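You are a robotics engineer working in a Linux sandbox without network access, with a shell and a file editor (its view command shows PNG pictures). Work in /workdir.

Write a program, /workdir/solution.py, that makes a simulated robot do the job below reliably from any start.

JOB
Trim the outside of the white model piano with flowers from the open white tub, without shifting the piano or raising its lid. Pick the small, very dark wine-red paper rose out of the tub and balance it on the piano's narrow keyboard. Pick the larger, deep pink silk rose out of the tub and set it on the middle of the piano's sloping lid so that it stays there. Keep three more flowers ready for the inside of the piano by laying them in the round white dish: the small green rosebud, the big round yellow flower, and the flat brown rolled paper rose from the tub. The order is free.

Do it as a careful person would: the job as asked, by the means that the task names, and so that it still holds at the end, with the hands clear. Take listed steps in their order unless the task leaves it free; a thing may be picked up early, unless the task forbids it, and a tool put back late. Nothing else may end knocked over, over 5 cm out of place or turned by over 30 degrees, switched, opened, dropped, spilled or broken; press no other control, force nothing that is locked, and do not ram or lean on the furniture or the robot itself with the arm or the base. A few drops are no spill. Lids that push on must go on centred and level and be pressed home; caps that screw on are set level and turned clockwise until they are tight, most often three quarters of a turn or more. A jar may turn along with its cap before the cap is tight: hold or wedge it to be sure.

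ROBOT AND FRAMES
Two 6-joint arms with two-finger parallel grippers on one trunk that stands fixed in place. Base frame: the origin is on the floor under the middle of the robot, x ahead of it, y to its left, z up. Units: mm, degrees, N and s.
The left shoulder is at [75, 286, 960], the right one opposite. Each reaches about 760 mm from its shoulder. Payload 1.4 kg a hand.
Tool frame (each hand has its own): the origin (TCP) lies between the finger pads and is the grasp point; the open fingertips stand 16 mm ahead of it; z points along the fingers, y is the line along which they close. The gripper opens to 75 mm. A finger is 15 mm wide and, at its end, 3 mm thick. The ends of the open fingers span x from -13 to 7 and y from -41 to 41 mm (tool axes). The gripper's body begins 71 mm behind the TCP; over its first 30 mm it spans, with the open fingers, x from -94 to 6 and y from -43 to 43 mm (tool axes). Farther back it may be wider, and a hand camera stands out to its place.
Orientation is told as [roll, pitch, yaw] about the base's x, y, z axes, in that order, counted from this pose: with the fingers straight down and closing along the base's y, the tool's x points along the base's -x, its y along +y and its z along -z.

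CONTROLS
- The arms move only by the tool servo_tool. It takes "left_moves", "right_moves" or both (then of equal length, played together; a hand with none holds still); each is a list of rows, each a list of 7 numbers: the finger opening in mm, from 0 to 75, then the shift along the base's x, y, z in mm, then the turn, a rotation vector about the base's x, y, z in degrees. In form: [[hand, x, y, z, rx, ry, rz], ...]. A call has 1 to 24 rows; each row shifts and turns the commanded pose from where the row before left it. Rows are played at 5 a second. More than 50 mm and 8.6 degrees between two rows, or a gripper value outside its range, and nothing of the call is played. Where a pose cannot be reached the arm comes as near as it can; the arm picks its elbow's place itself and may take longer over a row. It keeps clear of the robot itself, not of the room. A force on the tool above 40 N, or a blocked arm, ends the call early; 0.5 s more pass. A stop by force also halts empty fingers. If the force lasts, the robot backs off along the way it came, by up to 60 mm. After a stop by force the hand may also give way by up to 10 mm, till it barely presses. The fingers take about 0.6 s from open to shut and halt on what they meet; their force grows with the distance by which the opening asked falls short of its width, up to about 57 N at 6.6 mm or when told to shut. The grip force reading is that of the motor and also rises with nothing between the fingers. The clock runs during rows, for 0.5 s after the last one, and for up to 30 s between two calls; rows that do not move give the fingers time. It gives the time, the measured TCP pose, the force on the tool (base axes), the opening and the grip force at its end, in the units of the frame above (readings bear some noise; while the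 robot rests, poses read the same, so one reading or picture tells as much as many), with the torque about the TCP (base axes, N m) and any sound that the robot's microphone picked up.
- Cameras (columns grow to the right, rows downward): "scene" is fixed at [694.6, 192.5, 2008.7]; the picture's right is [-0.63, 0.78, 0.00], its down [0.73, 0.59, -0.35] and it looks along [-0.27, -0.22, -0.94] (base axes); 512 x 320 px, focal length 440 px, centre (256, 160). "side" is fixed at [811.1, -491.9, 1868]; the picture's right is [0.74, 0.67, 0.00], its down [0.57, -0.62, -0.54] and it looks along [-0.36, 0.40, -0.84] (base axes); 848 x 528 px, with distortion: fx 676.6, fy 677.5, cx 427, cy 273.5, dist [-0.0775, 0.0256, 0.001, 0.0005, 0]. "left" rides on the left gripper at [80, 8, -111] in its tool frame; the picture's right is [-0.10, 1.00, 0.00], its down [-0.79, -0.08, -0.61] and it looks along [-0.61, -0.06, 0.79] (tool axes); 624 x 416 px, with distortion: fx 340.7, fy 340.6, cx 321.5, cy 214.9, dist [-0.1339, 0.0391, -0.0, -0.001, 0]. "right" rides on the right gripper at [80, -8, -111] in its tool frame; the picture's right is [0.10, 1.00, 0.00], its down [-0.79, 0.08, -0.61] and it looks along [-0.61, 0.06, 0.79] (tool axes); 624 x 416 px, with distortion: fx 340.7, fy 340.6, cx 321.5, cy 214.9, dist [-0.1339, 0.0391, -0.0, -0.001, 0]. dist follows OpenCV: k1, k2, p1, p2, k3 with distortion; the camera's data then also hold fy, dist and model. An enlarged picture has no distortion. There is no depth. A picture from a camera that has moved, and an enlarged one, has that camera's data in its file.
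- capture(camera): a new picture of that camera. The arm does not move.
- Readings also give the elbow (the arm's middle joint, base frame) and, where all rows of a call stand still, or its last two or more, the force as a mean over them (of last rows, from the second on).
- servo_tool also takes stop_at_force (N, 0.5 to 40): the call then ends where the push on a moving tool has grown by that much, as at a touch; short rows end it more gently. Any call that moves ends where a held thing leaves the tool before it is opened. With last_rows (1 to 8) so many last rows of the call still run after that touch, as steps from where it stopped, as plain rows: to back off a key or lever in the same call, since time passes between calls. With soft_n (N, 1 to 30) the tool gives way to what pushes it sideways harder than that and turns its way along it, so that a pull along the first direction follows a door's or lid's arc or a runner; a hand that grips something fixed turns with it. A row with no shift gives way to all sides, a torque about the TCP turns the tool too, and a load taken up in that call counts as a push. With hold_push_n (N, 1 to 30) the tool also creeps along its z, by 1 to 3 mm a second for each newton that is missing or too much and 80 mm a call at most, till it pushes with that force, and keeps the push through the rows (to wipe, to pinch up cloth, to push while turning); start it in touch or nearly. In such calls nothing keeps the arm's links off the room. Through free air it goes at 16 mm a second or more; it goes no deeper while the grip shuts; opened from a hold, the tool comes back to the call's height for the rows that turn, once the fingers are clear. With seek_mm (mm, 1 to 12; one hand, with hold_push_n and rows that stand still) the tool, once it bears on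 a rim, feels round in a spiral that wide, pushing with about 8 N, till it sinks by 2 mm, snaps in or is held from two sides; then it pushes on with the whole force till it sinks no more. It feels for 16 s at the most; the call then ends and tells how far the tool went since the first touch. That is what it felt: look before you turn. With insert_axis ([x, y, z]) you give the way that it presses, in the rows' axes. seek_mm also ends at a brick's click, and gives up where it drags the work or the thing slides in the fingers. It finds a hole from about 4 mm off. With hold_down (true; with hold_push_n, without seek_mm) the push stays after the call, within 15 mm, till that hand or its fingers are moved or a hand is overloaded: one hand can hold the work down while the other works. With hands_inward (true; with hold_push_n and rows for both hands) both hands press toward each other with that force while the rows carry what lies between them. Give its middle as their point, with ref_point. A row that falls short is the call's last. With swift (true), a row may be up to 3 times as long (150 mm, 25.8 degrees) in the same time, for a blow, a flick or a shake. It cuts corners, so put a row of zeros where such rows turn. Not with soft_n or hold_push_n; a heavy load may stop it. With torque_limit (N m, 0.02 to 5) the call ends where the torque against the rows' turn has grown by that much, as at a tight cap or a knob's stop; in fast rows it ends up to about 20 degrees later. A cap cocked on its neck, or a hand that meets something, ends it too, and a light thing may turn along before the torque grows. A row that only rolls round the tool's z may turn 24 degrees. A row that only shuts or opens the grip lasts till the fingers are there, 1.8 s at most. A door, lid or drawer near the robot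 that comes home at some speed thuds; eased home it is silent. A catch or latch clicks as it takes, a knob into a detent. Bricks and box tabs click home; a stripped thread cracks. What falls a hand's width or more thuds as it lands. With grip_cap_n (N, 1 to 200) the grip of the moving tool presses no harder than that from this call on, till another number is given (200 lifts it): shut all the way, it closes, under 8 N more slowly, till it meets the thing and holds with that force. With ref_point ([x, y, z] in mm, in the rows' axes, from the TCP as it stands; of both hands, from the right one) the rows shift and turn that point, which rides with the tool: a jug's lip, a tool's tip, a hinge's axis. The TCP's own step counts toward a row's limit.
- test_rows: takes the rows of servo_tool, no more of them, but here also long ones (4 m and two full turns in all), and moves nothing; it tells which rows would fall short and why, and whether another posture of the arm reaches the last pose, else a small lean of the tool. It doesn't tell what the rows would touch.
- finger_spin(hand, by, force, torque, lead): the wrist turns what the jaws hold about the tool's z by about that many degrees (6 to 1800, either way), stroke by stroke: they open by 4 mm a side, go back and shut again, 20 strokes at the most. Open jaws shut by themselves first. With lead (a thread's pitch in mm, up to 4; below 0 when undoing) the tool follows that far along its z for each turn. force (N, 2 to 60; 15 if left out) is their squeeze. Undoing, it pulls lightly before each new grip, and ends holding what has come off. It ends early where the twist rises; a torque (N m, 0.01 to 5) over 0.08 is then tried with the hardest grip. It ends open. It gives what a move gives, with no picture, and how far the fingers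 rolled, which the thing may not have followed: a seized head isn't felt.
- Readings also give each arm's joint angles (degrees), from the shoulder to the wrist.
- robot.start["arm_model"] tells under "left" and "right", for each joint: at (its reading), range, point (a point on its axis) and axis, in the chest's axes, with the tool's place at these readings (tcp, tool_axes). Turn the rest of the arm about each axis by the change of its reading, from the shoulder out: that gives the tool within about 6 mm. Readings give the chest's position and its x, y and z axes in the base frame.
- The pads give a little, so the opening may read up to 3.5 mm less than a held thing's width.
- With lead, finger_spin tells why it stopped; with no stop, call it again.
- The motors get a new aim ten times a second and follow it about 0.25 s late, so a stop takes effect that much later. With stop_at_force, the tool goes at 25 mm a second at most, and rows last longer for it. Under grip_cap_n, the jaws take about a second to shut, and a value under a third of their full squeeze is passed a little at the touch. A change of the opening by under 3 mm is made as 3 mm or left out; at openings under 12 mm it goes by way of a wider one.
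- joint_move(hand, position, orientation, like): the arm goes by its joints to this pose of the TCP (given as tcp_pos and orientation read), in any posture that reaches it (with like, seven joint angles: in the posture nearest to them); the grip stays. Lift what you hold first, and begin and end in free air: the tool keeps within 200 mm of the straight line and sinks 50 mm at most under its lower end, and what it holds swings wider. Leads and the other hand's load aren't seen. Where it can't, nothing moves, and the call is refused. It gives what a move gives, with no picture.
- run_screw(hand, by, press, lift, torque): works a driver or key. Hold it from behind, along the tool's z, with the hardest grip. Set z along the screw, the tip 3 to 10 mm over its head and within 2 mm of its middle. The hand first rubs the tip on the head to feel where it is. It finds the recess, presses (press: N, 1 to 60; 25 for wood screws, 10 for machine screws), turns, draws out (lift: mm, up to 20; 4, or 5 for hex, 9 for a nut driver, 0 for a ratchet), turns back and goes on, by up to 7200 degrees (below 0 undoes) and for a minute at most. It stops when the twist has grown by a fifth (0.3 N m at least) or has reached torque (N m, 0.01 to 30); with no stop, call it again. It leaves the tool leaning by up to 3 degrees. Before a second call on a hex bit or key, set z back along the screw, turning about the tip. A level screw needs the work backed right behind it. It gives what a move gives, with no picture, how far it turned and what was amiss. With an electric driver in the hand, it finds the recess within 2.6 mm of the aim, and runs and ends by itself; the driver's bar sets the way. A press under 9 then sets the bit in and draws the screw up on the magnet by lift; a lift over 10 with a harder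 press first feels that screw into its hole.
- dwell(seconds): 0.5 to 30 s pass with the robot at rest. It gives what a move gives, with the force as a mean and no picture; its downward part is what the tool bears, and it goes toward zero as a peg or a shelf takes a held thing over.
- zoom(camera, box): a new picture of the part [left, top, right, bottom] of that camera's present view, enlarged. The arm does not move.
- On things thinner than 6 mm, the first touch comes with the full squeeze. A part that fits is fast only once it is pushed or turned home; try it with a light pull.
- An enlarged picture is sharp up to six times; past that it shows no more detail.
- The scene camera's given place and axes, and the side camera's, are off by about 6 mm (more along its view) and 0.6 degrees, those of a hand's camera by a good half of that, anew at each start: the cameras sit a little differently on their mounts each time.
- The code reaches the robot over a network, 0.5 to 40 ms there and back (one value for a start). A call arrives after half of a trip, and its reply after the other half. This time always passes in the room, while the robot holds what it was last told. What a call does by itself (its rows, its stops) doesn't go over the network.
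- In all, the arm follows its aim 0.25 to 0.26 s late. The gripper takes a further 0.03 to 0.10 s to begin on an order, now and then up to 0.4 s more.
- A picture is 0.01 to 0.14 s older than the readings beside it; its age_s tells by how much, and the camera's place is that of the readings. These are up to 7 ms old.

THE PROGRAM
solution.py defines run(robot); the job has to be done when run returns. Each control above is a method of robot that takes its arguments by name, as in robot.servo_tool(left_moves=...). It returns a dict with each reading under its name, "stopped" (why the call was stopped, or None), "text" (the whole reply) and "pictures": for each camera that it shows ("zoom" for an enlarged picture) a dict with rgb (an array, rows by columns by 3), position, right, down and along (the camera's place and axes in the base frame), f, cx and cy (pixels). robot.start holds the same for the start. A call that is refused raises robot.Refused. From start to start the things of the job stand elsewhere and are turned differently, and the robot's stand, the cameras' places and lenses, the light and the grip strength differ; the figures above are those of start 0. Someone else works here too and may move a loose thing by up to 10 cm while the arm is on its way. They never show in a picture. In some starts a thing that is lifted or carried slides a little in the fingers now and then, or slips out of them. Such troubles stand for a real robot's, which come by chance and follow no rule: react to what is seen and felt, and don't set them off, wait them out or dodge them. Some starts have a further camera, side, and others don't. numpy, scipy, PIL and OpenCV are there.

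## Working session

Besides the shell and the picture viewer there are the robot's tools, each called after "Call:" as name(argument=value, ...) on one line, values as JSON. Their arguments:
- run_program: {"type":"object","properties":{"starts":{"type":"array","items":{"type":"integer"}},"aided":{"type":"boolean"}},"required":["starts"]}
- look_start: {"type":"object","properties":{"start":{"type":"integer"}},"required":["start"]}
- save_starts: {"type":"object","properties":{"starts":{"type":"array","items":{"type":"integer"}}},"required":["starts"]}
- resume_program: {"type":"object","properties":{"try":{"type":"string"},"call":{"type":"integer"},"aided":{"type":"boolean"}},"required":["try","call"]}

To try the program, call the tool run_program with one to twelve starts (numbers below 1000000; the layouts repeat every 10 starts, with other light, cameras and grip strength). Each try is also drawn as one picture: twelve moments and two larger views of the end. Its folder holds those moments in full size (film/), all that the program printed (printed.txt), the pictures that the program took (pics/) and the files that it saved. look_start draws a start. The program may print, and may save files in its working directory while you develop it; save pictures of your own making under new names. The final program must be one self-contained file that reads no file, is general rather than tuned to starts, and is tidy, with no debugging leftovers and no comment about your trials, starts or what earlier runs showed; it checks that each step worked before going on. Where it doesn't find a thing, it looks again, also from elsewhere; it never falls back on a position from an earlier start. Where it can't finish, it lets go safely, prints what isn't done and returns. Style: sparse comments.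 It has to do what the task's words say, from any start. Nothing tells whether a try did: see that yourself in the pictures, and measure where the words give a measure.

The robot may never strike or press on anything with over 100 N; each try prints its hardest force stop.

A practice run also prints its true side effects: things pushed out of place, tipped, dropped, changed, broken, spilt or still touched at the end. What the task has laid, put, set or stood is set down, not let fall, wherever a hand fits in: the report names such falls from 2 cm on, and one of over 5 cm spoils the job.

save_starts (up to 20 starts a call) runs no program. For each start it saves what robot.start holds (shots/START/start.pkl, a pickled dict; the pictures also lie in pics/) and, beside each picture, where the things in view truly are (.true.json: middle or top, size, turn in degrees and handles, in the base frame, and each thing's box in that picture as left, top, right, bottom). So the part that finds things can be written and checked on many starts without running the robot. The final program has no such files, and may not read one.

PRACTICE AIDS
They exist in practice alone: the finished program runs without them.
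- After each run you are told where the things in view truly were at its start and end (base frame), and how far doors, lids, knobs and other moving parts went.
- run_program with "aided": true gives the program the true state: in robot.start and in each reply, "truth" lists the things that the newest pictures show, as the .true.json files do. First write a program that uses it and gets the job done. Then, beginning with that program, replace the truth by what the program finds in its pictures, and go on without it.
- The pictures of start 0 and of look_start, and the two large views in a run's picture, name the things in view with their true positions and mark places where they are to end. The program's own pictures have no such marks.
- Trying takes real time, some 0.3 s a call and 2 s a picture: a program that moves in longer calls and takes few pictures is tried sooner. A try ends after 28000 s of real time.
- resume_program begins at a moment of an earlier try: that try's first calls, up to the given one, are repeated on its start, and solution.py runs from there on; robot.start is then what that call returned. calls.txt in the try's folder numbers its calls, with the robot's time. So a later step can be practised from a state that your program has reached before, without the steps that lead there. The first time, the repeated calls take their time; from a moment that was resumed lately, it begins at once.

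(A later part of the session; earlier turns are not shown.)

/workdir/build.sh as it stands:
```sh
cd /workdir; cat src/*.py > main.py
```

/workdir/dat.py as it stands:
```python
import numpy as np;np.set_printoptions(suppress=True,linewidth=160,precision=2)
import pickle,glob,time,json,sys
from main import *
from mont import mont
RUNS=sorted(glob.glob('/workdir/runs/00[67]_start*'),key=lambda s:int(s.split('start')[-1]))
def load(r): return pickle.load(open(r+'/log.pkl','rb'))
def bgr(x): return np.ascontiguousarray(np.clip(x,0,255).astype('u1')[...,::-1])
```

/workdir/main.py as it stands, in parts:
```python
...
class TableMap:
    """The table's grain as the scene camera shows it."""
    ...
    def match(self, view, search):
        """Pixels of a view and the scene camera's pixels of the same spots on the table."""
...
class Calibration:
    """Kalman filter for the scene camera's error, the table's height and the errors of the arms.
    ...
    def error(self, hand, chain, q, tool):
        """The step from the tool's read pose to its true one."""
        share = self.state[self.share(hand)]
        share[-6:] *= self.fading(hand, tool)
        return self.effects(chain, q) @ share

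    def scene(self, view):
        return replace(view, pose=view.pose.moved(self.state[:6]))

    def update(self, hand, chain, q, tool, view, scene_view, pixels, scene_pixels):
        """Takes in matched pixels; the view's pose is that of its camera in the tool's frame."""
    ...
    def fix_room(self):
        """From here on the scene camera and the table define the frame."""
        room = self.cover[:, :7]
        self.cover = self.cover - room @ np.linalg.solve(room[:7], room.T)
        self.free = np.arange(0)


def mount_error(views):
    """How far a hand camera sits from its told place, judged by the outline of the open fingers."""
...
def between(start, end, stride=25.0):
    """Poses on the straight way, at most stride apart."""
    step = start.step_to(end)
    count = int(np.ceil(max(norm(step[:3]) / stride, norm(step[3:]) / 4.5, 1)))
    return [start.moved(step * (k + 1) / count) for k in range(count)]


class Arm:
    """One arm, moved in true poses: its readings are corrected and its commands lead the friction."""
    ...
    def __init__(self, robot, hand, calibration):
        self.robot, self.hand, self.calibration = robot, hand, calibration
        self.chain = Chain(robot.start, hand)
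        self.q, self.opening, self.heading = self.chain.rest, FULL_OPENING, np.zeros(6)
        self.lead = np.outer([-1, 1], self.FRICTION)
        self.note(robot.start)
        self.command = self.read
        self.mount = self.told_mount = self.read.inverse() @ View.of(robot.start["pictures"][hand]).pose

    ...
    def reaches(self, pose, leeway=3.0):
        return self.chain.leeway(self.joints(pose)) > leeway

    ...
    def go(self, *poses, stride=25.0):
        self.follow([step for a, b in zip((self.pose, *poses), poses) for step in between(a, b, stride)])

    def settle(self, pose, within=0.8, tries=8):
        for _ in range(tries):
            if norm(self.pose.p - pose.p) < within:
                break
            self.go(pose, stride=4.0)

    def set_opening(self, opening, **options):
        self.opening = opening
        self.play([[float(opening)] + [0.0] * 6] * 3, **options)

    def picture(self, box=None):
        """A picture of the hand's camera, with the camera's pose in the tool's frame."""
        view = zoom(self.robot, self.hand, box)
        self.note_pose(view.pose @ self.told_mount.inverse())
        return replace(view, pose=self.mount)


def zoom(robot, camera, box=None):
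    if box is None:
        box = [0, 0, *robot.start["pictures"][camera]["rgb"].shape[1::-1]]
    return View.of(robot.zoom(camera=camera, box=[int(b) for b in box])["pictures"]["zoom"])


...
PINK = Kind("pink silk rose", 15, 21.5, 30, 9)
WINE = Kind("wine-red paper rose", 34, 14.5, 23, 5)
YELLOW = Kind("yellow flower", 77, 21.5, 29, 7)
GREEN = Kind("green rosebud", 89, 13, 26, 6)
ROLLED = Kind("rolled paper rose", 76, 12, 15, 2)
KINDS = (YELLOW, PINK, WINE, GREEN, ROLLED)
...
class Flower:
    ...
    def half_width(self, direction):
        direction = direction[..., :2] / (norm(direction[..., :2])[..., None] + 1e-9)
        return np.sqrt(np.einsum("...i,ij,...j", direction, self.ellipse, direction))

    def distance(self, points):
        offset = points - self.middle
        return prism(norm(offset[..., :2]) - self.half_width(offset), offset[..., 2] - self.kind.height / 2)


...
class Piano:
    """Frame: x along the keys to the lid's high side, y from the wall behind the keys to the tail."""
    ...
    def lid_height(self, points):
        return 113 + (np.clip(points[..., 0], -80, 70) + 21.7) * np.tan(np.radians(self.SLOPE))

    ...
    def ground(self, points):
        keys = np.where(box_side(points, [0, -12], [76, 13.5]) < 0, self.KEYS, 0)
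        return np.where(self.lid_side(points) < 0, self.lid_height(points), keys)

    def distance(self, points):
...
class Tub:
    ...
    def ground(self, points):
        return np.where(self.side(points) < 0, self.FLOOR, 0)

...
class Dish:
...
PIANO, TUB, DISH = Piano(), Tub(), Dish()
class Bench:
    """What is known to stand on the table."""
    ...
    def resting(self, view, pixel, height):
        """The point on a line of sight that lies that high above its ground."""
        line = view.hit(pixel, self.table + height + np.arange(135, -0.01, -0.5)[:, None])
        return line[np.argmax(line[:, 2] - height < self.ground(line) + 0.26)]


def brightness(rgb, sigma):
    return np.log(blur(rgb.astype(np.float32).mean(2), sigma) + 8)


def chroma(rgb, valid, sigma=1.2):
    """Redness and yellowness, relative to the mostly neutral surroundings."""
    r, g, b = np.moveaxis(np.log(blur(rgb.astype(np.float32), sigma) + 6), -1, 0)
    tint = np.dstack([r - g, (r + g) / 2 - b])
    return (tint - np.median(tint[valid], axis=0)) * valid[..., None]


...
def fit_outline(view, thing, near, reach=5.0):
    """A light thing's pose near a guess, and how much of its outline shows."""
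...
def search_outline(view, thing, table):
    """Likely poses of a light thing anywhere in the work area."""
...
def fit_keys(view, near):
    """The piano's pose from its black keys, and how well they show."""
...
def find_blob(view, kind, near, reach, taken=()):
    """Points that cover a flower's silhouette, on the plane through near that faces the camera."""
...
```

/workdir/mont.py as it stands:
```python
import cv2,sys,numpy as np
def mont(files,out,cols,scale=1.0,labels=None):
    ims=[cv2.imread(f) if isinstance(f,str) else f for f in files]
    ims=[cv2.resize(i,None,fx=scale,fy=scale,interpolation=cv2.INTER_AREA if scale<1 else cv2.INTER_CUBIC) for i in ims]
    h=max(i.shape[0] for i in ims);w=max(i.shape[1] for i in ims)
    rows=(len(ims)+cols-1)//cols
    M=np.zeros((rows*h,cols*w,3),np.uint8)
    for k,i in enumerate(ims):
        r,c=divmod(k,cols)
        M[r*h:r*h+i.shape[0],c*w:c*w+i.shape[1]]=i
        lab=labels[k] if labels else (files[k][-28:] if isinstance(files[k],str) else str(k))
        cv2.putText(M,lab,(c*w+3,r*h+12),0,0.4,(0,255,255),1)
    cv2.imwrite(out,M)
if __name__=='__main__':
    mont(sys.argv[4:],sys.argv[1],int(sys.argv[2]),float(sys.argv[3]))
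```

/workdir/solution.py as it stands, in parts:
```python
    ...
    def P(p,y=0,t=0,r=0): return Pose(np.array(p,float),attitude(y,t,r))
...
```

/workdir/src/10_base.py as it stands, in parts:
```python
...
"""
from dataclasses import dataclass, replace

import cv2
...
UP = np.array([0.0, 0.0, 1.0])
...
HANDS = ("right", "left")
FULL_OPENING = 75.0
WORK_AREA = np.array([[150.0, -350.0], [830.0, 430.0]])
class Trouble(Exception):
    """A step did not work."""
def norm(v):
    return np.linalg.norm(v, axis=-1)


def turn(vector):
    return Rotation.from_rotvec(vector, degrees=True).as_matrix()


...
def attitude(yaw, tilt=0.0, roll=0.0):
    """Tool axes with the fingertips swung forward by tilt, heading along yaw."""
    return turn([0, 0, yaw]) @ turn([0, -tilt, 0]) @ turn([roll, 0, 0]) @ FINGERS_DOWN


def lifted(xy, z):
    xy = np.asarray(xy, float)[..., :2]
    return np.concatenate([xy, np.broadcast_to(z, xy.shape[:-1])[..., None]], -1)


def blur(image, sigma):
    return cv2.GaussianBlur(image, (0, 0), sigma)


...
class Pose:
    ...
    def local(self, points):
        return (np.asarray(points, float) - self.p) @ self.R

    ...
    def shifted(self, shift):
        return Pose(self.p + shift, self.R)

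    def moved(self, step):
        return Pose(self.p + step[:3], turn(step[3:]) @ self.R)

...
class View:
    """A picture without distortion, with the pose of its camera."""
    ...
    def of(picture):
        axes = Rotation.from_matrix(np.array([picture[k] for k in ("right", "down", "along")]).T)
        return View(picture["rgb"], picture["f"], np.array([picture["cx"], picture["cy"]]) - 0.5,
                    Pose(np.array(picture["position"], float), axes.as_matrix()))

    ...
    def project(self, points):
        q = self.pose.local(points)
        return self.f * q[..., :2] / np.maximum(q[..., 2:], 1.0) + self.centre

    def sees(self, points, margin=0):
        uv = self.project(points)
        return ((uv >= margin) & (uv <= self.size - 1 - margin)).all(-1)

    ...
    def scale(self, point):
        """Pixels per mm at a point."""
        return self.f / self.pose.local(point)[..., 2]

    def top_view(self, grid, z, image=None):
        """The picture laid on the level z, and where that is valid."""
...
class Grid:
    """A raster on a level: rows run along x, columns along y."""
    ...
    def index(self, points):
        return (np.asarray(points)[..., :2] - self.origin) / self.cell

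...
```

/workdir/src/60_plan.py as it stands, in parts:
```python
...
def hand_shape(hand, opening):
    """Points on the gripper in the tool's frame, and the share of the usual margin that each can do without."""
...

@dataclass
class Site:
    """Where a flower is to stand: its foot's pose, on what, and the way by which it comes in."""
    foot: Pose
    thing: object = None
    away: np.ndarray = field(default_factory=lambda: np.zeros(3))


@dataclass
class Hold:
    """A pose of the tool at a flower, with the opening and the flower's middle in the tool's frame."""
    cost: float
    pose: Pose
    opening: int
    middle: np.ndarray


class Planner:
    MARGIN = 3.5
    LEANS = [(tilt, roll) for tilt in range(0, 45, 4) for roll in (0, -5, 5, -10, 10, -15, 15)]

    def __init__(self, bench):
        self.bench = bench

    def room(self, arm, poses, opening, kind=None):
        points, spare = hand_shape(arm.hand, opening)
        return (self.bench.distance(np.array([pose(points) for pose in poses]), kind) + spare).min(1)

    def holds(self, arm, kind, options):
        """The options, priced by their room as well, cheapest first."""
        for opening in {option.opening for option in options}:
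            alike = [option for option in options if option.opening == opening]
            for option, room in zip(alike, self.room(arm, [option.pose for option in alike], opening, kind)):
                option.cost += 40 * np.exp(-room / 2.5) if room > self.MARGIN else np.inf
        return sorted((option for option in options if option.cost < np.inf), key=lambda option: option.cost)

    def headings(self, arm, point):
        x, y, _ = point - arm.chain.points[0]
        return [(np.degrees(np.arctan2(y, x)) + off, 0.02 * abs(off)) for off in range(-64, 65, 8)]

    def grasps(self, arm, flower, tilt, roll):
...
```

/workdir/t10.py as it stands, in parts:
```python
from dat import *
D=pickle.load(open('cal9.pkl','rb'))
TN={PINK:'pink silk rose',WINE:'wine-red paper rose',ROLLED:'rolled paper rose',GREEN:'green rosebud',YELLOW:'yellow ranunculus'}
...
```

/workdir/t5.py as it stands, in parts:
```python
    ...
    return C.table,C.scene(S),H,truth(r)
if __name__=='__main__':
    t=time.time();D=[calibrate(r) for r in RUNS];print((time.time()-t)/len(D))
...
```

```bash
cd /workdir && python - <<'E'
s=open('src/60_plan.py').read()
s=s[:s.index("@dataclass\nclass Site")]+'''@dataclass
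class Site:
    """Where a flower is to stand: its foot's pose, on what, and the side from which it comes in."""
    foot: Pose
    cost: float = 0.0
    thing: object = None
    away: np.ndarray = field(default_factory=lambda: np.zeros(3))


@dataclass
class Hold:
    """A way to have the hand at a flower; middle is the flower's middle in the tool's frame."""
    cost: float
    pose: Pose
    lean: tuple
    opening: int
    middle: np.ndarray
    width: float
    site: Site = None


class Planner:
    MARGIN, HOVER = 3.5, 35.0
    LEANS = [(tilt, roll) for tilt in range(0, 41, 5) for roll in (0, -6, 6, -12, 12)]

    def __init__(self, bench):
        self.bench = bench

    def room(self, arm, poses, opening, kind=None):
        points, spare = hand_shape(arm.hand, opening)
        return (self.bench.distance(np.array([pose(points) for pose in poses]), kind) + spare).min(1)

    def holds(self, arm, flower, lean, middles, site=None):
        """The best hold for each heading that has room, cheapest first."""
        kind, (x, y, _), found = flower.kind, flower.middle - arm.chain.points[0], []
        slant = kind.height * abs(np.sin(np.radians(lean[1])))
        for swing in range(-60, 61, 10):
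            axes = attitude(np.degrees(np.arctan2(y, x)) + swing, *lean)
            width, options = 2 * flower.half_width(axes[:, 1]), []
            axes = axes if site is None else site.foot.R @ axes
            for (gap, gap_cost), (middle, cost) in product(((7.5, 0), (4, 2)), middles):
                pose, opening = Pose(flower.middle - axes @ middle, axes), int(min(width + 2 * gap + slant, FULL_OPENING))
                room = self.room(arm, [pose], opening, kind)[0]
                if room > self.MARGIN:
                    cost += gap_cost + 40 * np.exp(-room / 2.5) + 0.02 * abs(swing) + 0.15 * width
                    options.append(Hold(cost, pose, lean, opening, middle, width, site))
                if room > 7:
                    break
            found += sorted(options, key=cost_of)[:1]
        return sorted(found, key=cost_of)

    def first_in_reach(self, arm, holds):
        return next((h for h in holds if arm.reaches(h.pose) and arm.reaches(h.pose.shifted(UP * self.HOVER), 2)), None)

    def setting(self, arm, kind, grasp, sites):
        holds = []
        for site in sites:
            flower = Flower(kind, site.foot(UP * kind.height / 2), np.eye(2) * (grasp.width / 2) ** 2)
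            holds += self.holds(arm, flower, grasp.lean, [(grasp.middle, site.cost)], site)
        return self.first_in_reach(arm, sorted(holds, key=cost_of))

    def transfer(self, arm, flower, sites):
        """The best grasp of a flower that also lets this arm set it down upright at one of the sites."""
        middles = [(np.array([0.5 - 0.45 * max(bite - 1, 0), 0, 16 - bite]), cost)
                   for bite, cost in ((flower.kind.bite, 0), (flower.kind.bite - 3, 2.5))]
        plans = []
        for tilt, roll in self.LEANS:
            grasp = self.first_in_reach(arm, self.holds(arm, flower, (tilt, roll), middles))
            setting = grasp and self.setting(arm, flower.kind, grasp, sites)
            if setting:
                plans.append((grasp.cost + setting.cost + 0.03 * tilt + 0.1 * abs(roll), grasp, setting))
        return min(plans, key=lambda plan: plan[0], default=None)

    def route(self, arm, goal, opening, kind=None, load=None):
        """Corners of a low way up, over and down to the goal; load is a held flower's middle in the tool's frame."""
        start = arm.pose

        def room(poses):
            space = self.room(arm, poses, opening, kind)
            if load is not None:
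                space = np.minimum(space, self.bench.distance(np.array([p(load) for p in poses]), kind) - kind.radius)
            return space.min()

        def raised(pose, z, lean):
            return Pose(lifted(pose.p, max(z, pose.p[2])), pose.R @ turn([0, -lean * (pose.p[0] > 420), 0]))

        for z, lean in product(np.arange(50, 240, 10) + self.bench.table, (0, 8, 16, 24)):
            up, down = raised(start, z, lean), raised(goal, z, lean)
            over, legs = [up, *between(up, down, 10)], between(start, up, 10) + between(down, goal, 10)
            if room(over) > 14 and room(legs) > min(room([start, goal]), 6) - 0.5:
                if all(arm.reaches(pose, 1.5) for pose in [up, down, *over[::4]]):
                    return [up, down, goal]
        raise Trouble(f"the {arm.hand} arm finds no way to {goal.p.round()}")


def cost_of(option):
    return option.cost


'''
open('src/60_plan.py','w').write(s)
s=open('src/10_base.py').read()
s=s.replace("from dataclasses import dataclass, replace\n","from dataclasses import dataclass, field, replace\nfrom functools import lru_cache\nfrom itertools import product\n")
open('src/10_base.py','w').write(s)
E
cat > src/70_job.py <<'E'
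def sharp_scene(robot, detail):
    """The scene camera's picture of the work area, pieced together from enlargements."""
    whole = View.of(robot.capture(camera="scene")["pictures"]["scene"])
    spots = lifted(Grid.over(*WORK_AREA, 20.0).points().reshape(-1, 2), TABLE_GUESS + 40)
    gain = min(6.0, 1 / (detail * whole.scale(spots.mean(0))))
    image = cv2.resize(whole.rgb, None, fx=gain, fy=gain).astype(np.float32)
    view = View(image, whole.f * gain, (whole.centre + 0.5) * gain - 0.5, whole.pose)
    pixels, size = whole.project(spots[whole.sees(spots)]), np.ceil(whole.size / gain)
    for step in np.unique((pixels - pixels.min(0)) // (size - 4), axis=0):
        corner = np.clip(np.floor(pixels.min(0)) + step * (size - 4) - 2, 0, whole.size - size)
        tile = zoom(robot, "scene", [*corner, *(corner + size)])
        ratio = view.f / tile.f
        warp = np.c_[ratio * np.eye(2), view.centre - ratio * tile.centre]
        inner = cv2.warpAffine(np.pad(np.ones(tile.size[::-1] - 6, np.float32), 3), warp, view.size) > 0.99
        part = cv2.warpAffine(tile.rgb, warp, view.size, flags=cv2.INTER_CUBIC)[inner]
        image[inner] = part * (image[inner].mean(0) / part.mean(0))
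    return view


def at(point, *angles):
    return Pose(np.array(point, float), attitude(*angles))


class Job:
    ORDER = (ROLLED, GREEN, YELLOW, PINK, WINE)
    PARK = {"right": at([200, -450, 1000], -30), "left": at([230, 450, 1000], 30)}
    LOOKOUTS = {
        "right": [at([350, -50, 960], 0), at([440, -60, 950], 25, 10, 10), at([360, 30, 940], 40, 10, -10),
                  at([480, -80, 950], -10, 25), at([400, 20, 935], 30, 30), at([370, -80, 930], -15, 15)],
        "left": [at([380, 200, 960], 0), at([470, 130, 960], -30, 10, 10), at([350, 60, 940], -40, 0, -10),
                 at([500, 200, 970], 10, 20), at([420, 60, 940], -10, 25), at([400, 160, 930], 15, 15)]}
    DISH_SLOTS = {YELLOW: (14, 0, 0), GREEN: (-15, 17.5, 0), ROLLED: (-15, -17.5, 0)}
    GRIP = 5

    def __init__(self, robot):
        self.robot, self.calibration = robot, Calibration(TABLE_GUESS)
        self.arms = {hand: Arm(robot, hand, self.calibration) for hand in HANDS}
        self.bench = Bench(TABLE_GUESS)
        self.planner = Planner(self.bench)
        self.scene = self.raw_scene = self.table_map = None

    def calibrate(self):
        for hand, arm in self.arms.items():
            arm.go(self.PARK[hand])
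        self.raw_scene = sharp_scene(self.robot, 0.62)
        self.table_map = TableMap(self.raw_scene, TABLE_GUESS)
        for hand, arm in self.arms.items():
            sights = []
            for pose in self.LOOKOUTS[hand]:
                if arm.reaches(pose):
                    arm.go(*[at([300, pose.p[1] * 2, 990], 0)] * (not sights), pose)
                    sights.append((arm.picture(), arm.q, arm.read))
            arm.go(at([300, arm.pose.p[1] * 2, 990], 0), self.PARK[hand])
            arm.mount = arm.mount.shifted(mount_error([view for view, _, _ in sights]))
            if sum(self.register(arm, replace(view, pose=arm.mount), q, read, 40) for view, q, read in sights) < 3:
                raise Trouble(f"the {hand} camera could not be located")
        self.calibration.fix_room()
        self.bench.table = self.calibration.table
        self.scene = self.calibration.scene(self.raw_scene)
        self.table_map = TableMap(self.scene, self.bench.table)

    def register(self, arm, view, q, read, search):
        tool = read.moved(self.calibration.error(arm.hand, arm.chain, q, read))
        pixels = self.table_map.match(replace(view, pose=tool @ view.pose), search)
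        return pixels is not None and self.calibration.update(arm.hand, arm.chain, q, read, view, self.raw_scene, *pixels)

    def look(self, arm):
        """A hand picture in the base frame; the table in it refines the arm's pose."""
        view = arm.picture()
        self.register(arm, view, arm.q, arm.read, 10)
        return replace(view, pose=arm.pose @ view.pose)

    def travel(self, arm, goal, kind=None, load=None):
        arm.go(*self.planner.route(arm, goal, int(arm.width), kind, load))

    def park(self):
        for hand, arm in self.arms.items():
            if norm(arm.pose.p - self.PARK[hand].p) > 30:
                self.travel(arm, self.PARK[hand])

    def locate_thing(self, thing, view, enough):
        guesses = [self.bench.places[thing]] if thing in self.bench.places else []
        fits = [fit_outline(view, thing, guess) for guess in guesses]
        if not fits or fits[0][1] < enough:
            fits = [fit_outline(view, thing, guess) for guess in search_outline(view, thing, self.bench.table)]
        pose, fit = max(fits, key=lambda found: found[1])
        if fit >= enough:
            self.bench.places[thing] = pose
        return fit >= enough

    def see_flower(self, view, kind, near, reach, taken=()):
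        blob = find_blob(view, kind, near, reach, taken)
        if blob is not None:
            blob = find_blob(view, kind, self.bench.resting(view, view.project(blob.mean(0)), kind.height / 2), 8, taken)
        if blob is not None:
            middle = self.bench.resting(view, view.project(blob.mean(0)), kind.height / 2)
            return Flower(kind, middle, 4 * np.cov(blob[:, :2].T))

    def survey(self, fresh=True):
        if fresh:
            self.park()
            self.scene = self.calibration.scene(sharp_scene(self.robot, 0.9))
        for thing in (PIANO, TUB, DISH):
            if not self.locate_thing(thing, self.scene, 0.65):
                raise Trouble(f"the {thing.name} was not found")
        before, found = self.bench.flowers, {}
        for kind in KINDS:
            places = [(before[kind].middle, 25)] if kind in before else []
            places += [(self.bench.places[TUB].p + UP * 15, 100)] * (kind in (PINK, WINE, ROLLED))
            for near, reach in places + [(np.array([400, 30, self.bench.table + 15]), 330)]:
                flower = self.see_flower(self.scene, kind, near, reach, found.values())
                if flower:
                    found[kind] = flower
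                    break
        self.bench.flowers = found

    def is_done(self, kind):
        if kind not in self.bench.flowers:
            return False
        x, y, z = self.bench.places[PIANO if kind in (PINK, WINE) else DISH].local(self.bench.flowers[kind].middle)
        if kind == WINE:
            return abs(x) < 65 and -24 < y < 0 and z > Piano.KEYS
        if kind == PINK:
            return abs(x + 22) < 28 and abs(y - 124) < 26
        return np.hypot(x, y) < Dish.RADIUS - 0.9 * kind.radius

    def sites(self, kind):
        piano = self.bench.places[PIANO]
        if kind == WINE:
            return [Site(Pose(piano([x, -18, Piano.KEYS]), np.eye(3)), abs(x) / 30, PIANO, -piano.R[:, 1]) for x in (0, -15, -30)]
        if kind == PINK:
            spot = np.array([-21.0, 120.0])
            return [Site(Pose(piano(lifted(spot, PIANO.lid_height(spot))), turn(-piano.R[:, 1] * Piano.SLOPE)), 0, PIANO)]
        dish, sites = self.bench.places[DISH].p, []
        x, y, _ = dish - self.arms["right"].chain.points[0]
        slot = dish + turn([0, 0, np.degrees(np.arctan2(y, x))]) @ self.DISH_SLOTS[kind]
        base = 0.75 * kind.radius * turn(np.outer(range(0, 360, 30), UP))[:, :, 0]
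        others = [flower for other, flower in self.bench.flowers.items() if other != kind]
        for spot in lifted(Grid.over(dish[:2] - 30, dish[:2] + 31, 3.0).points().reshape(-1, 2), dish[2] + Dish.FLOOR):
            gap = min([flower.distance(spot) - kind.radius for flower in others], default=99)
            rise = self.bench.ground(spot + base).max() - spot[2]
            if norm(spot - dish) < 30:
                sites.append(Site(Pose(spot + UP * rise, np.eye(3)), 0.3 * norm(spot - slot) + rise + 2 * np.exp(-gap / 2), DISH))
        return sorted(sites, key=cost_of)[:2]

    def spare_sites(self):
        """Bare spots of the table between the arms."""
        grid = Grid.over([230, -120], np.array([540, 260]), 2.0)
        image, valid = self.scene.top_view(grid, self.bench.table, blur(self.scene.rgb, 1.5))
        level = brightness(image, 1)
        bare = valid & (norm(chroma(image, valid)) < 0.1) & (np.abs(level - np.median(level)) < 0.45)
        spots = lifted(grid.points(), self.bench.table)
        room = np.minimum(distance_transform_edt(np.pad(bare, 1))[1:-1, 1:-1] * grid.cell, self.bench.distance(spots + UP * 200) * 0 + 99)
        best = np.unravel_index(room.argmax(), room.shape)
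        return [Site(Pose(spots[best], np.eye(3)))] if room[best] > 32 else []

    def sighted(self, view, kind, expected, reach=8):
        """How far a flower shows from an expected place, across the line of sight."""
        blob = find_blob(view, kind, expected, reach)
        return None if blob is None else blob.mean(0) - expected

    def pick(self, arm, kind, grasp):
        flower = self.bench.flowers[kind]
        arm.set_opening(grasp.opening)
        *way, hover = self.planner.route(arm, grasp.pose.shifted(UP * Planner.HOVER), grasp.opening)
        arm.go(*way)
        self.look(arm)
        for height in (Planner.HOVER, 12, 0):
            pose = grasp.pose.shifted(UP * height)
            arm.go(pose, stride=8)
            arm.settle(pose, 1.5 if height else 1.0)
            view = self.look(arm)
            miss = self.sighted(view, kind, flower.middle)
            trace("pick", height, "off", arm.pose.p - pose.p, "miss", None if miss is None else arm.pose.R.T @ miss)
            if miss is None or norm(miss) > 6:
                raise Trouble(f"the {kind.name} is no longer where it was")
        arm.set_opening(0, grip_cap_n=self.GRIP)
        arm.set_opening(0)
        trace("width", arm.width, "of", grasp.width)
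        if not 0.55 * grasp.width < arm.width < grasp.width + 7:
            raise Trouble(f"the {kind.name} was missed")
        view = arm.picture()
        middle = arm.pose.local(flower.middle) * [1, 0, 1]
        blob = find_blob(view, kind, middle, 8)
        trace("held", middle, None if blob is None else blob.mean(0) - middle)
        return replace(grasp, middle=middle, width=arm.width)

    def place(self, arm, kind, grasp):
        setting = self.planner.setting(arm, kind, grasp, self.sites_now)
        if setting is None:
            raise Trouble(f"there is no way to set the {kind.name} down")
        site, goal = setting.site, setting.pose
        self.travel(arm, goal.shifted(UP * Planner.HOVER + site.away * 10), kind, grasp.middle)
        for height, out in ((Planner.HOVER, 10), (15, 8), (6, 2), (1.0, 0)):
            pose = goal.shifted(UP * height + site.away * out)
            arm.go(pose, stride=6)
            arm.settle(pose, 1.5 if height > 10 else 0.9)
            view = self.look(arm)
            miss = self.sighted(view, kind, arm.pose(grasp.middle))
            trace("place", height, "off", arm.pose.p - pose.p, "w", arm.width, "in hand", None if miss is None else arm.pose.R.T @ miss)
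            if kind == WINE:
                piano, fit = fit_keys(view, self.bench.places[PIANO])
                trace("keys", self.bench.places[PIANO].local(piano.p), round(fit, 2))
                if fit > 0.4 and height > 10:
                    goal = setting.pose.shifted(piano.p - self.bench.places[PIANO].p)
        arm.set_opening(setting.opening)
        self.bench.flowers[kind] = Flower(kind, arm.pose(grasp.middle), np.eye(2) * kind.radius ** 2)
        arm.go(goal.shifted(UP * 8 + site.away * 4), goal.shifted(UP * Planner.HOVER + site.away * 15), stride=6)
        trace("left at", self.sighted(self.look(arm), kind, self.bench.flowers[kind].middle))

    def bring(self, kind):
        flower = self.bench.flowers[kind]
        hands = HANDS[::-1] if kind == PINK else HANDS
        for sites in (self.sites(kind), self.spare_sites()):
            for hand in hands:
                plan = self.planner.transfer(self.arms[hand], flower, sites)
                if plan:
                    arm, self.sites_now = self.arms[hand], sites
                    trace("PLAN", kind.name, hand, plan[1].lean, plan[1].opening, round(plan[1].cost, 1), round(plan[2].cost, 1), plan[2].site.foot.p)
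                    return self.place(arm, kind, self.pick(arm, kind, plan[1]))
        raise Trouble(f"the {kind.name} is out of reach")

    def run(self):
        self.calibrate()
        self.survey(False)
        tries = dict.fromkeys(self.ORDER, 0)
        while True:
            kind = next((k for k in self.ORDER if not self.is_done(k) and tries[k] < 3 and k in self.bench.flowers), None)
            if kind is None:
                break
            tries[kind] += 1
            try:
                self.bring(kind)
            except Trouble as trouble:
                print(trouble)
                for arm in self.arms.values():
                    if arm.opening == 0:
                        arm.set_opening(min(arm.width + 12, 75))
            self.survey()
        print("not done:", [k.name for k in self.ORDER if not self.is_done(k)])


def trace(*words):
    print(*words)


def run(robot):
    Job(robot).run()
E
sed -i 's/^FULL_OPENING = 75.0/FULL_OPENING = 75.0\nTABLE_GUESS = 760.0/' src/10_base.py; sh build.sh
cat > t11.py <<'E'
from dat import *
D=pickle.load(open('cal9.pkl','rb'))
class R: pass
def mkjob(i):
    z,S,H,T=D[i];r=R();r.start=load(RUNS[i])[0];J=Job(r);J.bench.table=z;J.scene=S;J.survey(False);return J
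if __name__=='__main__':
  for i in map(int,sys.argv[1:]):
    J=mkjob(i)
    for k in J.ORDER:
      for h in (HANDS if k in(PINK,) else HANDS[:1]):
        t=time.time();a=J.arms[h];p=J.planner.transfer(a,J.bench.flowers[k],J.sites(k))
        if not p: print(k.name,h,None,round(time.time()-t,1));continue
        c,g,s=p;yw=lambda P:round(float(np.degrees(np.arctan2(-P.R[0,1],P.R[1,1]))))
        print(k.name[:6],h,g.lean,'yaw',yw(g.pose),yw(s.pose),'open',g.opening,s.opening,'bite',16-g.middle[2],'room',J.planner.room(a,[g.pose],g.opening,k),J.planner.room(a,[s.pose],s.opening,k),s.site.foot.p,round(time.time()-t,1))
        J.bench.flowers[k]=replace(J.bench.flowers[k],middle=s.site.foot(UP*k.height/2))
    print([s.foot.p for s in J.spare_sites()])
E
python t11.py 0 1 3 4
```

```text
rolled right (15, -6) yaw 76 63 open 40 40 bite -1.0 room [8.24] [6.71] [ 330.05 -176.61  765.09] 4.9
green  right (5, 0) yaw 44 -29 open 42 42 bite 6.0 room [10.3] [5.35] [ 318.05 -146.61  765.09] 5.9
yellow right (0, 0) yaw 56 17 open 56 56 bite 7.0 room [11.5] [7.57] [ 354.05 -149.61  767.57] 5.9
pink silk rose right None 10.7
pink s left (30, 0) yaw -41 -18 open 52 52 bite 9.0 room [6.41] [6.46] [596.28 130.47 873.74] 6.5
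wine-r right (35, 0) yaw 23 29 open 38 38 bite 5.0 room [6.42] [6.7] [486.94  43.69 821.59] 5.7
[array([384.  , 132.  , 760.59])]
rolled right (0, -12) yaw 69 57 open 41 41 bite -1.0 room [7.59] [7.59] [ 273.66 -137.39  762.8 ] 5.0
green  right (0, 0) yaw 49 -15 open 43 36 bite 6.0 room [11.] [6.23] [ 252.66 -110.39  762.8 ] 5.2
yellow right (0, 0) yaw 60 40 open 57 57 bite 7.0 room [11.5] [6.49] [ 285.66 -107.39  762.8 ] 5.6
pink silk rose right None 9.2
pink s left (20, 0) yaw -46 -20 open 53 53 bite 9.0 room [7.26] [7.33] [534.01 127.03 871.45] 3.2
wine-r right (35, 6) yaw 19 28 open 41 41 bite 2.0 room [8.16] [8.16] [417.29  53.16 819.3 ] 4.8
[array([356. ,  46. , 758.3])]
rolled right (20, -6) yaw 80 72 open 40 40 bite -1.0 room [6.94] [6.49] [ 322.43 -122.37  765.45] 4.3
green  right (10, 0) yaw 48 -10 open 44 37 bite 6.0 room [9.66] [5.7] [304.43 -98.37 765.45] 5.4
yellow right (0, 0) yaw 56 37 open 55 55 bite 7.0 room [11.5] [6.88] [340.43 -92.37 766.82] 5.4
pink silk rose right None 7.4
pink s left (25, 0) yaw -38 -23 open 55 55 bite 9.0 room [6.79] [6.85] [590.8  178.52 874.1 ] 4.5
wine-r right (40, 0) yaw 57 33 open 43 43 bite 5.0 room [6.66] [6.66] [481.61  91.55 821.95] 3.2
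[array([348.  , 148.  , 760.95])]
rolled right (0, -12) yaw 74 46 open 41 41 bite -1.0 room [7.59] [7.59] [ 316.35 -173.82  765.2 ] 4.4
green  right (0, 0) yaw 37 -27 open 42 42 bite 6.0 room [11.] [5.92] [ 301.35 -143.82  765.2 ] 5.4
yellow right (0, 0) yaw 54 19 open 56 56 bite 7.0 room [11.5] [7.73] [ 337.35 -146.82  767.68] 5.4
pink silk rose right None 9.7
pink s left (35, 6) yaw -41 -18 open 56 56 bite 6.0 room [6.73] [6.79] [584.9   91.5  873.85] 5.8
wine-r right (35, 6) yaw 23 29 open 41 41 bite 2.0 room [8.03] [7.83] [477.36   2.5  821.7 ] 4.3
[array([368. ,  90. , 760.7])]
```

```bash
cd /workdir && cat > harness.py <<'E'
import sys,pickle,time,traceback
import numpy as np
np.set_printoptions(suppress=True,precision=1,linewidth=200)
import main
SHORT={'wine-red paper rose':'wine','pink silk rose':'pink','green rosebud':'green','yellow ranunculus':'yellow','rolled paper rose':'rolled','trinket dish':'dish','flower tub':'tub','model piano':'piano'}
class Spy:
    def __init__(s,robot,out):
        s.r=robot;s.start=robot.start;s.Refused=robot.Refused;s.n=0;s.out=out;s.T={};s.log=[]
    def __getattr__(s,name):
        def f(**k):
            r=getattr(s.r,name)(**k);s.n+=1
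            s.log.append((name,k,{a:({c:{x:y for x,y in p.items() if x!='rgb'} for c,p in b.items()} if a=='pictures' else b) for a,b in r.items()}))
            if r.get('stopped'): s.out('STOPPED',r['stopped'])
            for a in r:
                if 'sound' in a or 'heard' in a: s.out('SOUND',r[a])
            t=r.get('truth') or []
            for x in (t.get('things',[]) if isinstance(t,dict) else t):
                n=SHORT.get(x['name'])
                if n:
                    v=np.r_[x['centre'],x.get('yaw',0),x.get('tilt',0)]
                    if n in s.T and (np.abs(v-s.T[n])>[0.9,0.9,0.9,2,2]).any(): s.out('   true',n,v.round().astype(int))
                    elif n in s.T: continue
                    s.T[n]=v
            return r
        return f
def run(robot):
    f=open('trace.txt','w');t0=time.time()
    def out(*w): print(spy.n,*w,file=f,flush=True)
    spy=Spy(robot,out);main.trace=out
    main.print=lambda *w:(out('PRINT',*w),print(*w))
    try: main.run(spy)
    except Exception: out(traceback.format_exc());raise
    finally:
        out('real',round(time.time()-t0),'cpu',round(time.process_time()))
        pickle.dump((robot.start,spy.log),open('log.pkl','wb'))
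E
printf "import sys; sys.path.insert(0,'/workdir')\nfrom harness import run\n" > solution.py
```

```text
(no output)
```

Call:
run_program(starts=[2], aided=true)

```text
start 2: the program ran to its end; ended at 448 s after 357 calls; force stops 0; side effects: spare flower broken; picture: runs/010_start2/film.png
truly, at the start (base frame, mm): wine-red paper rose middle [584.0, -74.0, 775.0], turned -90.0 degrees; piano keyboard top [483.0, 47.0, 821.0], turned -60.0 degrees; pink silk rose middle [510.0, -100.0, 778.0], turned -90.0 degrees; piano lid top top [591.0, 135.0, 873.0], turned -60.0 degrees; green rosebud middle [385.0, -13.0, 773.0], turned 98.0 degrees; trinket dish middle [334.0, -121.0, 772.0], turned -122.0 degrees; yellow ranunculus middle [355.0, 51.0, 775.0], turned 101.0 degrees; rolled paper rose middle [584.0, -127.0, 771.0], turned -90.0 degrees; tall support block middle [520.0, 68.0, 853.0], turned -60.0 degrees; black tub lid middle [380.0, 260.0, 762.0], turned -90.0 degrees; piano lid middle [564.0, 113.0, 873.0], turned to 11.9 degrees (shut 12.0, open 96.0); flower tub middle [530.0, -100.0, 789.0], turned -90.0 degrees; model piano middle [570.0, 100.0, 808.0], turned -60.0 degrees; tall support block middle [625.0, 129.0, 853.0], turned -60.0 degrees; glass mixing mat middle [613.0, 318.0, 762.0], turned -90.0 degrees
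truly, at the end (base frame, mm): wine-red paper rose middle [477.0, 51.0, 833.0], turned -66.0 degrees; piano keyboard top [483.0, 47.0, 821.0], turned -60.0 degrees; pink silk rose middle [510.0, -100.0, 778.0], turned -90.0 degrees; piano lid top top [591.0, 135.0, 873.0], turned -60.0 degrees; green rosebud middle [311.0, -118.0, 781.0], turned 51.0 degrees; trinket dish middle [333.0, -120.0, 772.0], turned -123.0 degrees; yellow ranunculus middle [344.0, -114.0, 783.0], turned 48.0 degrees; rolled paper rose middle [590.0, -128.0, 771.0], turned -85.0 degrees; wooden plaque middle [350.0, 600.0, 766.0], turned -90.0 degrees; black tub lid middle [380.0, 260.0, 762.0], turned -90.0 degrees; wooden craft stick middle [350.0, 700.0, 761.0], turned -90.0 degrees; sanding block middle [350.0, 800.0, 776.0], turned -90.0 degrees; low spacer block middle [613.0, 451.0, 768.0], turned -97.0 degrees
truly, parts that move: piano lid turns from 12 (shut) to 96 (open) degrees: 11.9 at the start, 11.9 to 11.9 on the way, 11.9 at the end
the rolled paper rose was missed
the rolled paper rose is no longer where it was
the rolled paper rose is no longer where it was
the pink silk rose is no longer where it was
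the pink silk rose is no longer where it was
the pink silk rose is no longer where it was
not done: ['rolled paper rose', 'pink silk rose']
```

```bash
cd /workdir && cat $(ls -d runs/* | tail -1)/trace.txt
```

```text
45 PLAN rolled paper rose right (0, -12) 41 9.1 7.2 [ 323.7 -144.6  766.8]
51 pick 35.0 off [-3.3 -3.8 -4.2] miss [-0.4  0.3 -0.2]
53 pick 12 off [ 0.4 -2.5  0.3] miss [-0.4  0.3 -0.2]
63 pick 0 off [-2.3 -1.8  0.9] miss [-0.7  1.  -0.5]
64    true rolled [ 590 -128  771  -85    0]
64    true tub [ 529 -100  789  -90    0]
65 width 0.0 of 23.024673131923038
65 PRINT the rolled paper rose was missed
78 PLAN rolled paper rose right (10, -12) 40 9.8 8.0 [ 323.6 -144.6  766.8]
92 pick 35.0 off [-1.3 -0.3  0.6] miss [-2.1  0.6 -1. ]
99 pick 12 off [-2.8 -1.9  0.1] miss [-5.9  1.3 -3.3]
99 PRINT the rolled paper rose is no longer where it was
111 PLAN rolled paper rose right (10, -12) 40 9.8 8.0 [ 323.6 -144.6  766.8]
117 pick 35.0 off [-0.8 -0.1  1. ] miss [-2.5  1.  -1.1]
121 pick 12 off [-2.5 -1.9 -1.6] miss [-5.9  1.1 -3.4]
121 PRINT the rolled paper rose is no longer where it was
133 PLAN green rosebud right (0, 0) 43 4.8 12.3 [ 305.6 -120.6  766.8]
138 pick 35.0 off [-0.6 -0.4  0.7] miss [ 1.3 -0.9  0.7]
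140 pick 12 off [-0.6 -0.3  0.1] miss [ 1.2 -1.   0.8]
146 pick 0 off [-2.1 -0.7 -0.9] miss [ 1.  -0.8  0.7]
147    true green [383 -12 773  97   0]
148 width 22.1 of 28.462451636632462
149 held [-3.8 -0.   9.3] [0.5 0.8 0.3]
150    true green [ 311 -119  812   52    1]
151    true green [ 311 -119  813   51    1]
152 place 35.0 off [-0.7 -1.1  1.1] w 22.1 in hand [1.5 0.5 1. ]
153    true green [ 312 -118  793   51    1]
154 place 15 off [-0.1 -0.6  0.4] w 22.1 in hand [1.6 0.4 1.1]
155    true green [ 312 -118  783   51    1]
156 place 6 off [ 0.1 -0.5 -0.4] w 22.1 in hand [1.5 0.4 1. ]
157    true green [ 312 -118  781   51    0]
164 place 1.0 off [ 0.3 -0.4  0.9] w 22.1 in hand [0.8 0.6 0.5]
165    true green [ 311 -118  781   51    0]
165    true dish [ 333 -120  772 -123    0]
167 left at [0.7 1.4 0.3]
178 PLAN yellow flower right (0, 0) 57 7.4 12.8 [ 340.4 -116.9  767. ]
188 pick 35.0 off [-1.5 -1.3 -0.2] miss [ 1.3 -0.1  0.7]
191 pick 12 off [-2.9 -3.  -0.1] miss [ 1.3 -0.2  0.8]
201 pick 0 off [-2.6 -2.8 -3.6] miss [ 1.3 -0.1  1. ]
202    true yellow [354  51 775 102   1]
203 width 31.0 of 42.63210228866452
204 held [-4.4 -0.   5.7] [-0.8  0.6 -0.6]
205    true yellow [ 347 -116  814   45    1]
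206    true yellow [ 345 -116  814   45    1]
207 place 35.0 off [-0.6 -1.1  0. ] w 31.0 in hand [0.9 0.2 0.7]
208    true yellow [ 346 -116  794   45    1]
209 place 15 off [-0.1 -0.4  0.3] w 31.0 in hand [ 0.9 -0.1  0.7]
210    true yellow [ 346 -116  784   45    1]
211 place 6 off [-0.4 -0.6 -0.5] w 31.0 in hand [4.2 1.6 2.9]
212    true yellow [ 346 -116  783   45    1]
214    true yellow [ 346 -116  784   48   11]
215 place 1.0 off [ 0.1 -1.   0. ] w 26.4 in hand [-2.1  0.2 -1.5]
216    true yellow [ 344 -114  783   48    0]
218 left at [-5.2  1.9 -2.1]
229 PLAN pink silk rose left (35, 0) 57 10.5 7.5 [581.1 131.4 875.5]
236 pick 35.0 off [-0.6 -0.2  1.3] miss [-0.   3.   0.2]
239 pick 12 off [-1.7 -1.9 -2.6] miss None
239 PRINT the pink silk rose is no longer where it was
251 PLAN pink silk rose left (35, 0) 57 10.5 7.5 [581.1 131.4 875.5]
260 pick 35.0 off [ 0.9 -0.5  0.6] miss [1.8 0.8 0.8]
266 pick 12 off [-0.1 -0.8  0.7] miss None
266 PRINT the pink silk rose is no longer where it was
278 PLAN pink silk rose left (35, 0) 57 10.5 7.5 [581.1 131.5 875.5]
284 pick 35.0 off [ 0.7 -0.9 -0.7] miss [1.9 0.8 0.9]
291 pick 12 off [ 0.4  1.3 -0.2] miss None
291 PRINT the pink silk rose is no longer where it was
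303 PLAN wine-red paper rose right (35, 0) 37 6.4 6.5 [472.4  43.8 823.3]
309 pick 35.0 off [-0.1 -0.5 -0.3] miss [0.4 1.5 0.1]
311 pick 12 off [-1.  -0.7  0. ] miss [0.3 1.7 0.1]
314 pick 0 off [-0.5 -0.7  0.3] miss [-0.5  1.3 -0.4]
315    true wine [583 -75 775 -71   5]
316    true wine [583 -74 775 -72   9]
316 width 16.8 of 22.266335127507844
317 held [-1.8  0.  11.1] [-1.   1.9 -0.7]
318    true wine [466  39 868 -65   9]
319    true wine [468  39 868 -65   9]
320 place 35.0 off [-1.2 -0.2 -0.6] w 16.8 in hand [-1.6  0.9 -1.1]
320 keys [ 0.6 -1.5  1. ] 0.91
321    true wine [467  40 850 -65   9]
322 place 15 off [-2.3  0.5  0.2] w 16.8 in hand [-0.9  1.5 -0.6]
322 keys [ 0.6 -1.4  0.6] 0.89
323    true wine [475  44 844 -65   9]
324    true wine [474  43 842 -65   9]
325    true wine [473  42 840 -65   9]
326    true wine [474  43 841 -65   9]
327    true wine [473  42 840 -65   9]
328    true wine [474  43 841 -65   9]
329    true wine [473  42 840 -65   9]
331    true wine [474  43 841 -65   9]
332 place 6 off [-0.6  0.5  0.2] w 16.8 in hand [-0.8  0.9 -0.6]
332 keys [ 0.6 -1.8  0.7] 0.87
333    true wine [477  45 839 -65   9]
334    true wine [477  43 835 -65   9]
337    true wine [477  44 837 -65   9]
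338    true wine [476  43 836 -65  10]
339    true wine [477  44 837 -65  10]
340    true wine [476  43 835 -65  10]
341    true wine [476  43 836 -65  10]
342 place 1.0 off [-0.6 -0.3 -0.5] w 16.8 in hand [-1.   0.7 -0.7]
342 keys [ 0.7 -1.9  0.7] 0.76
343    true wine [478  47 834 -69  23]
344    true wine [477  51 833 -66  28]
345 left at [-3.9  5.7 -0.2]
357 PRINT not done: ['rolled paper rose', 'pink silk rose']
357 real 460 cpu 79
```

View /workdir/runs/010_start2/film.png

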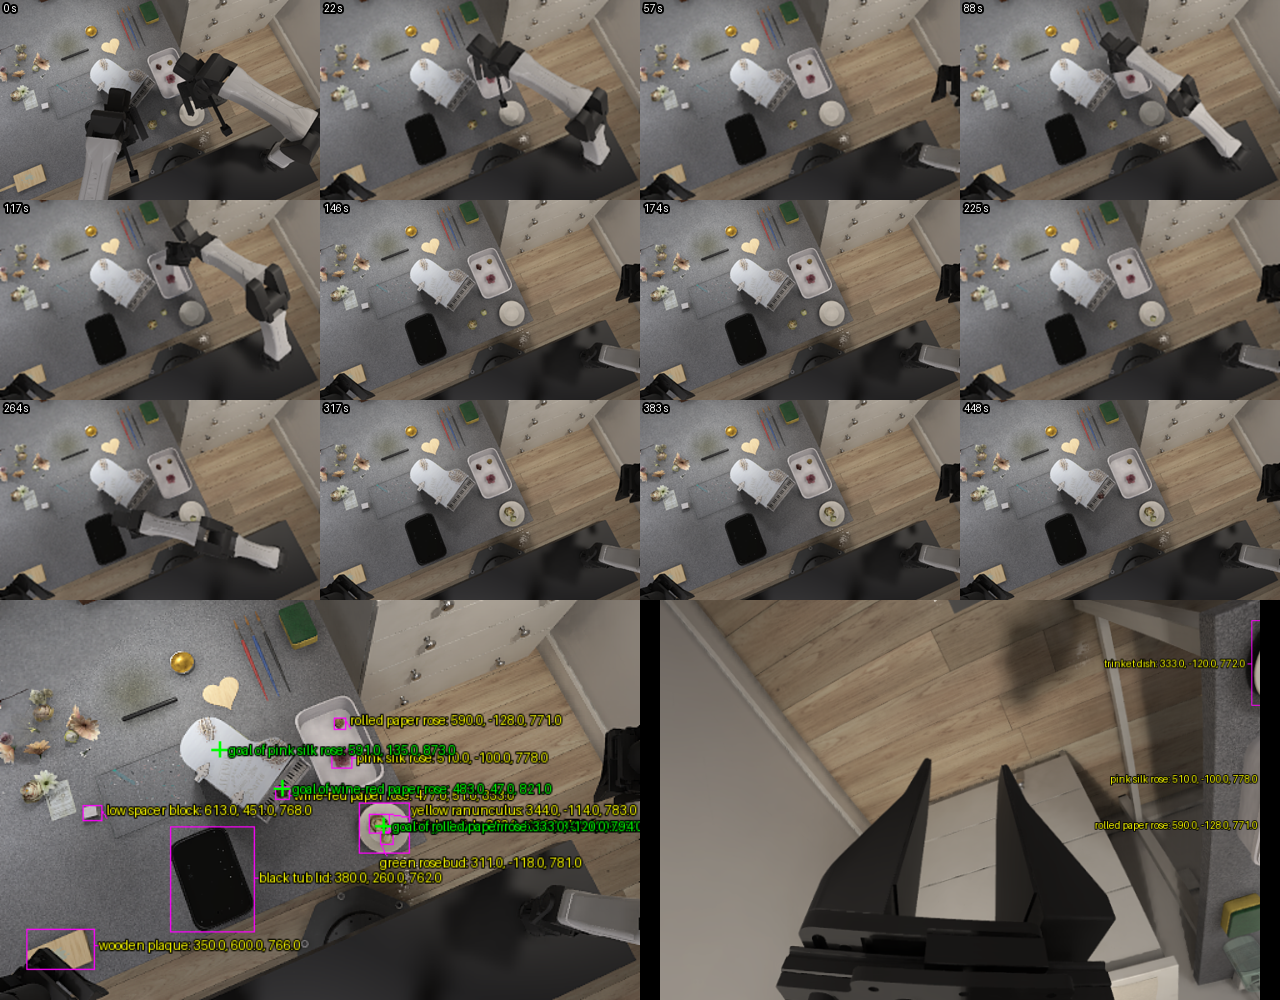

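```bash
cd /workdir && cat runs/010_start2/printed.txt | head; cat > sv.py <<'E'
import sys,glob
from mont import mont
r=glob.glob(f'/workdir/runs/{sys.argv[1]}*')[0]
fs=[glob.glob(f'{r}/pics/{int(n):03d}_*.png')[0] for n in sys.argv[2:]]
mont(fs,'/workdir/v/a.png',3,.8 if len(fs)>3 else .85,labels=sys.argv[2:])
E
python sv.py 010 63 99 149 204 215 239 317 342 345; python - <<'E'
import pickle
st,L=pickle.load(open('/workdir/runs/010_start2/log.pkl','rb'))
for i in (63,64,146,147,201,202,210,212,213,215,314,315):
    n,k,r=L[i];print(i+1,n,{a:b for a,b in k.items() if 'moves' not in a},r.get('right_opening'),r.get('right_gripper_force'),r.get('right_ft_force'),r.get('clock'),[x for x in r if x not in st])
print(L[146][2]['text'][:1500])
E
```

```text
the rolled paper rose was missed
the rolled paper rose is no longer where it was
the rolled paper rose is no longer where it was
the pink silk rose is no longer where it was
the pink silk rose is no longer where it was
the pink silk rose is no longer where it was
not done: ['rolled paper rose', 'pink silk rose']
64 servo_tool {'grip_cap_n': 5} 0.0 32.5 [-5.3, -2.9, -0.3] 95.6 ['left_mean force', 'right_mean force', "right joints allow a turn about the tool's z of"]
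65 servo_tool {} 0.0 32.1 [-5.4, -2.4, -0.2] 96.7 ['left_mean force', 'right_mean force', "right joints allow a turn about the tool's z of"]
147 servo_tool {'grip_cap_n': 5} 21.8 3.3 [2.2, 1.6, 0.6] 197.6 ['left_mean force', 'right_mean force', "right joints allow a turn about the tool's z of"]
148 servo_tool {} 22.1 3.6 [1.2, 1.6, -0.9] 198.7 ['left_mean force', 'right_mean force', "right joints allow a turn about the tool's z of"]
202 servo_tool {'grip_cap_n': 5} 33.0 12.4 [5.0, 7.2, 0.6] 263.2 ['left_mean force', 'right_mean force', "right joints allow a turn about the tool's z of"]
203 servo_tool {} 31.0 3.5 [2.7, 4.3, 0.3] 264.4 ['left_mean force', 'right_mean force', "right joints allow a turn about the tool's z of"]
211 zoom {'camera': 'right', 'box': [0, 0, 624, 416]} None None None None ['0.88 times; it has an f, cx and cy of its own']
213 servo_tool {} 31.0 3.0 [3.0, 2.0, 4.1] 276.3 ['left_mean force', 'right_mean force', "right joints allow a turn about the tool's z of"]
214 servo_tool {} 26.4 4.6 [-0.2, 0.8, 2.3] 277.9 ['left_mean force', 'right_mean force', "right joints allow a turn about the tool's z of"]
216 servo_tool {} 45.5 0.0 [0.3, 1.0, 2.1] 279.6 ['left_mean force', 'right_mean force', "right joints allow a turn about the tool's z of"]
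315 servo_tool {'grip_cap_n': 5} 20.1 15.4 [1.1, 0.7, 0.0] 404.2 ['left_mean force', 'right_mean force', "right joints allow a turn about the tool's z of"]
316 servo_tool {} 16.8 4.2 [2.8, 0.3, -0.7] 405.4 ['left_mean force', 'right_mean force', "right joints allow a turn about the tool's z of"]
clock: 197.6
left_tcp_pos: [232.5, 453.8, 999.7]
left_orientation: [0.3, -0.1, 29.9]
left_ft_force: [-0.2, 0.4, -1.1]
left_mean force: [-0.52, -0.33, -0.1]
left_moment: [-0.02, -0.01, 0.04]
left_opening: 74.9
left_gripper_force: 0.0
left_joint angles: [-39.7, 0.4, 0.0, 99.7, 79.8, 90.2, -9.8]
left_elbow: [77.0, 314.1, 1224.0]
right_tcp_pos: [380.2, -2.7, 785.5]
right_orientation: [-0.1, -2.9, 45.1]
right_ft_force: [2.2, 1.6, 0.6]
right_mean force: [0.81, 0.72, -0.65]
right_moment: [-0.04, -0.02, -0.05]
right_opening: 21.8
right_gripper_force: 3.3
right_joint angles: [43.1, 53.6, 0.0, 70.8, 52.6, 90.0, -2.0]
right_elbow: [229.9, -141.0, 1117.0]
right joints allow a turn about the tool's z of: [120.0, -120.0]
chest position: [-0.1, 0.0, 960.1]
chest axes: [[1.0, 0.0, 0.0], [0.0, 1.0, 0.0], [0.0, 0.0, 1.0]]Traceback (most recent call last):
  File "/workdir/sv.py", line 4, in <module>
    fs=[glob.glob(f'{r}/pics/{int(n):03d}_*.png')[0] for n in sys.argv[2:]]
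        ~~~~~~~~~~~~~~~~~~~~~~~~~~~~~~~~~~~~~~~~~^^^
IndexError: list index out of range
```

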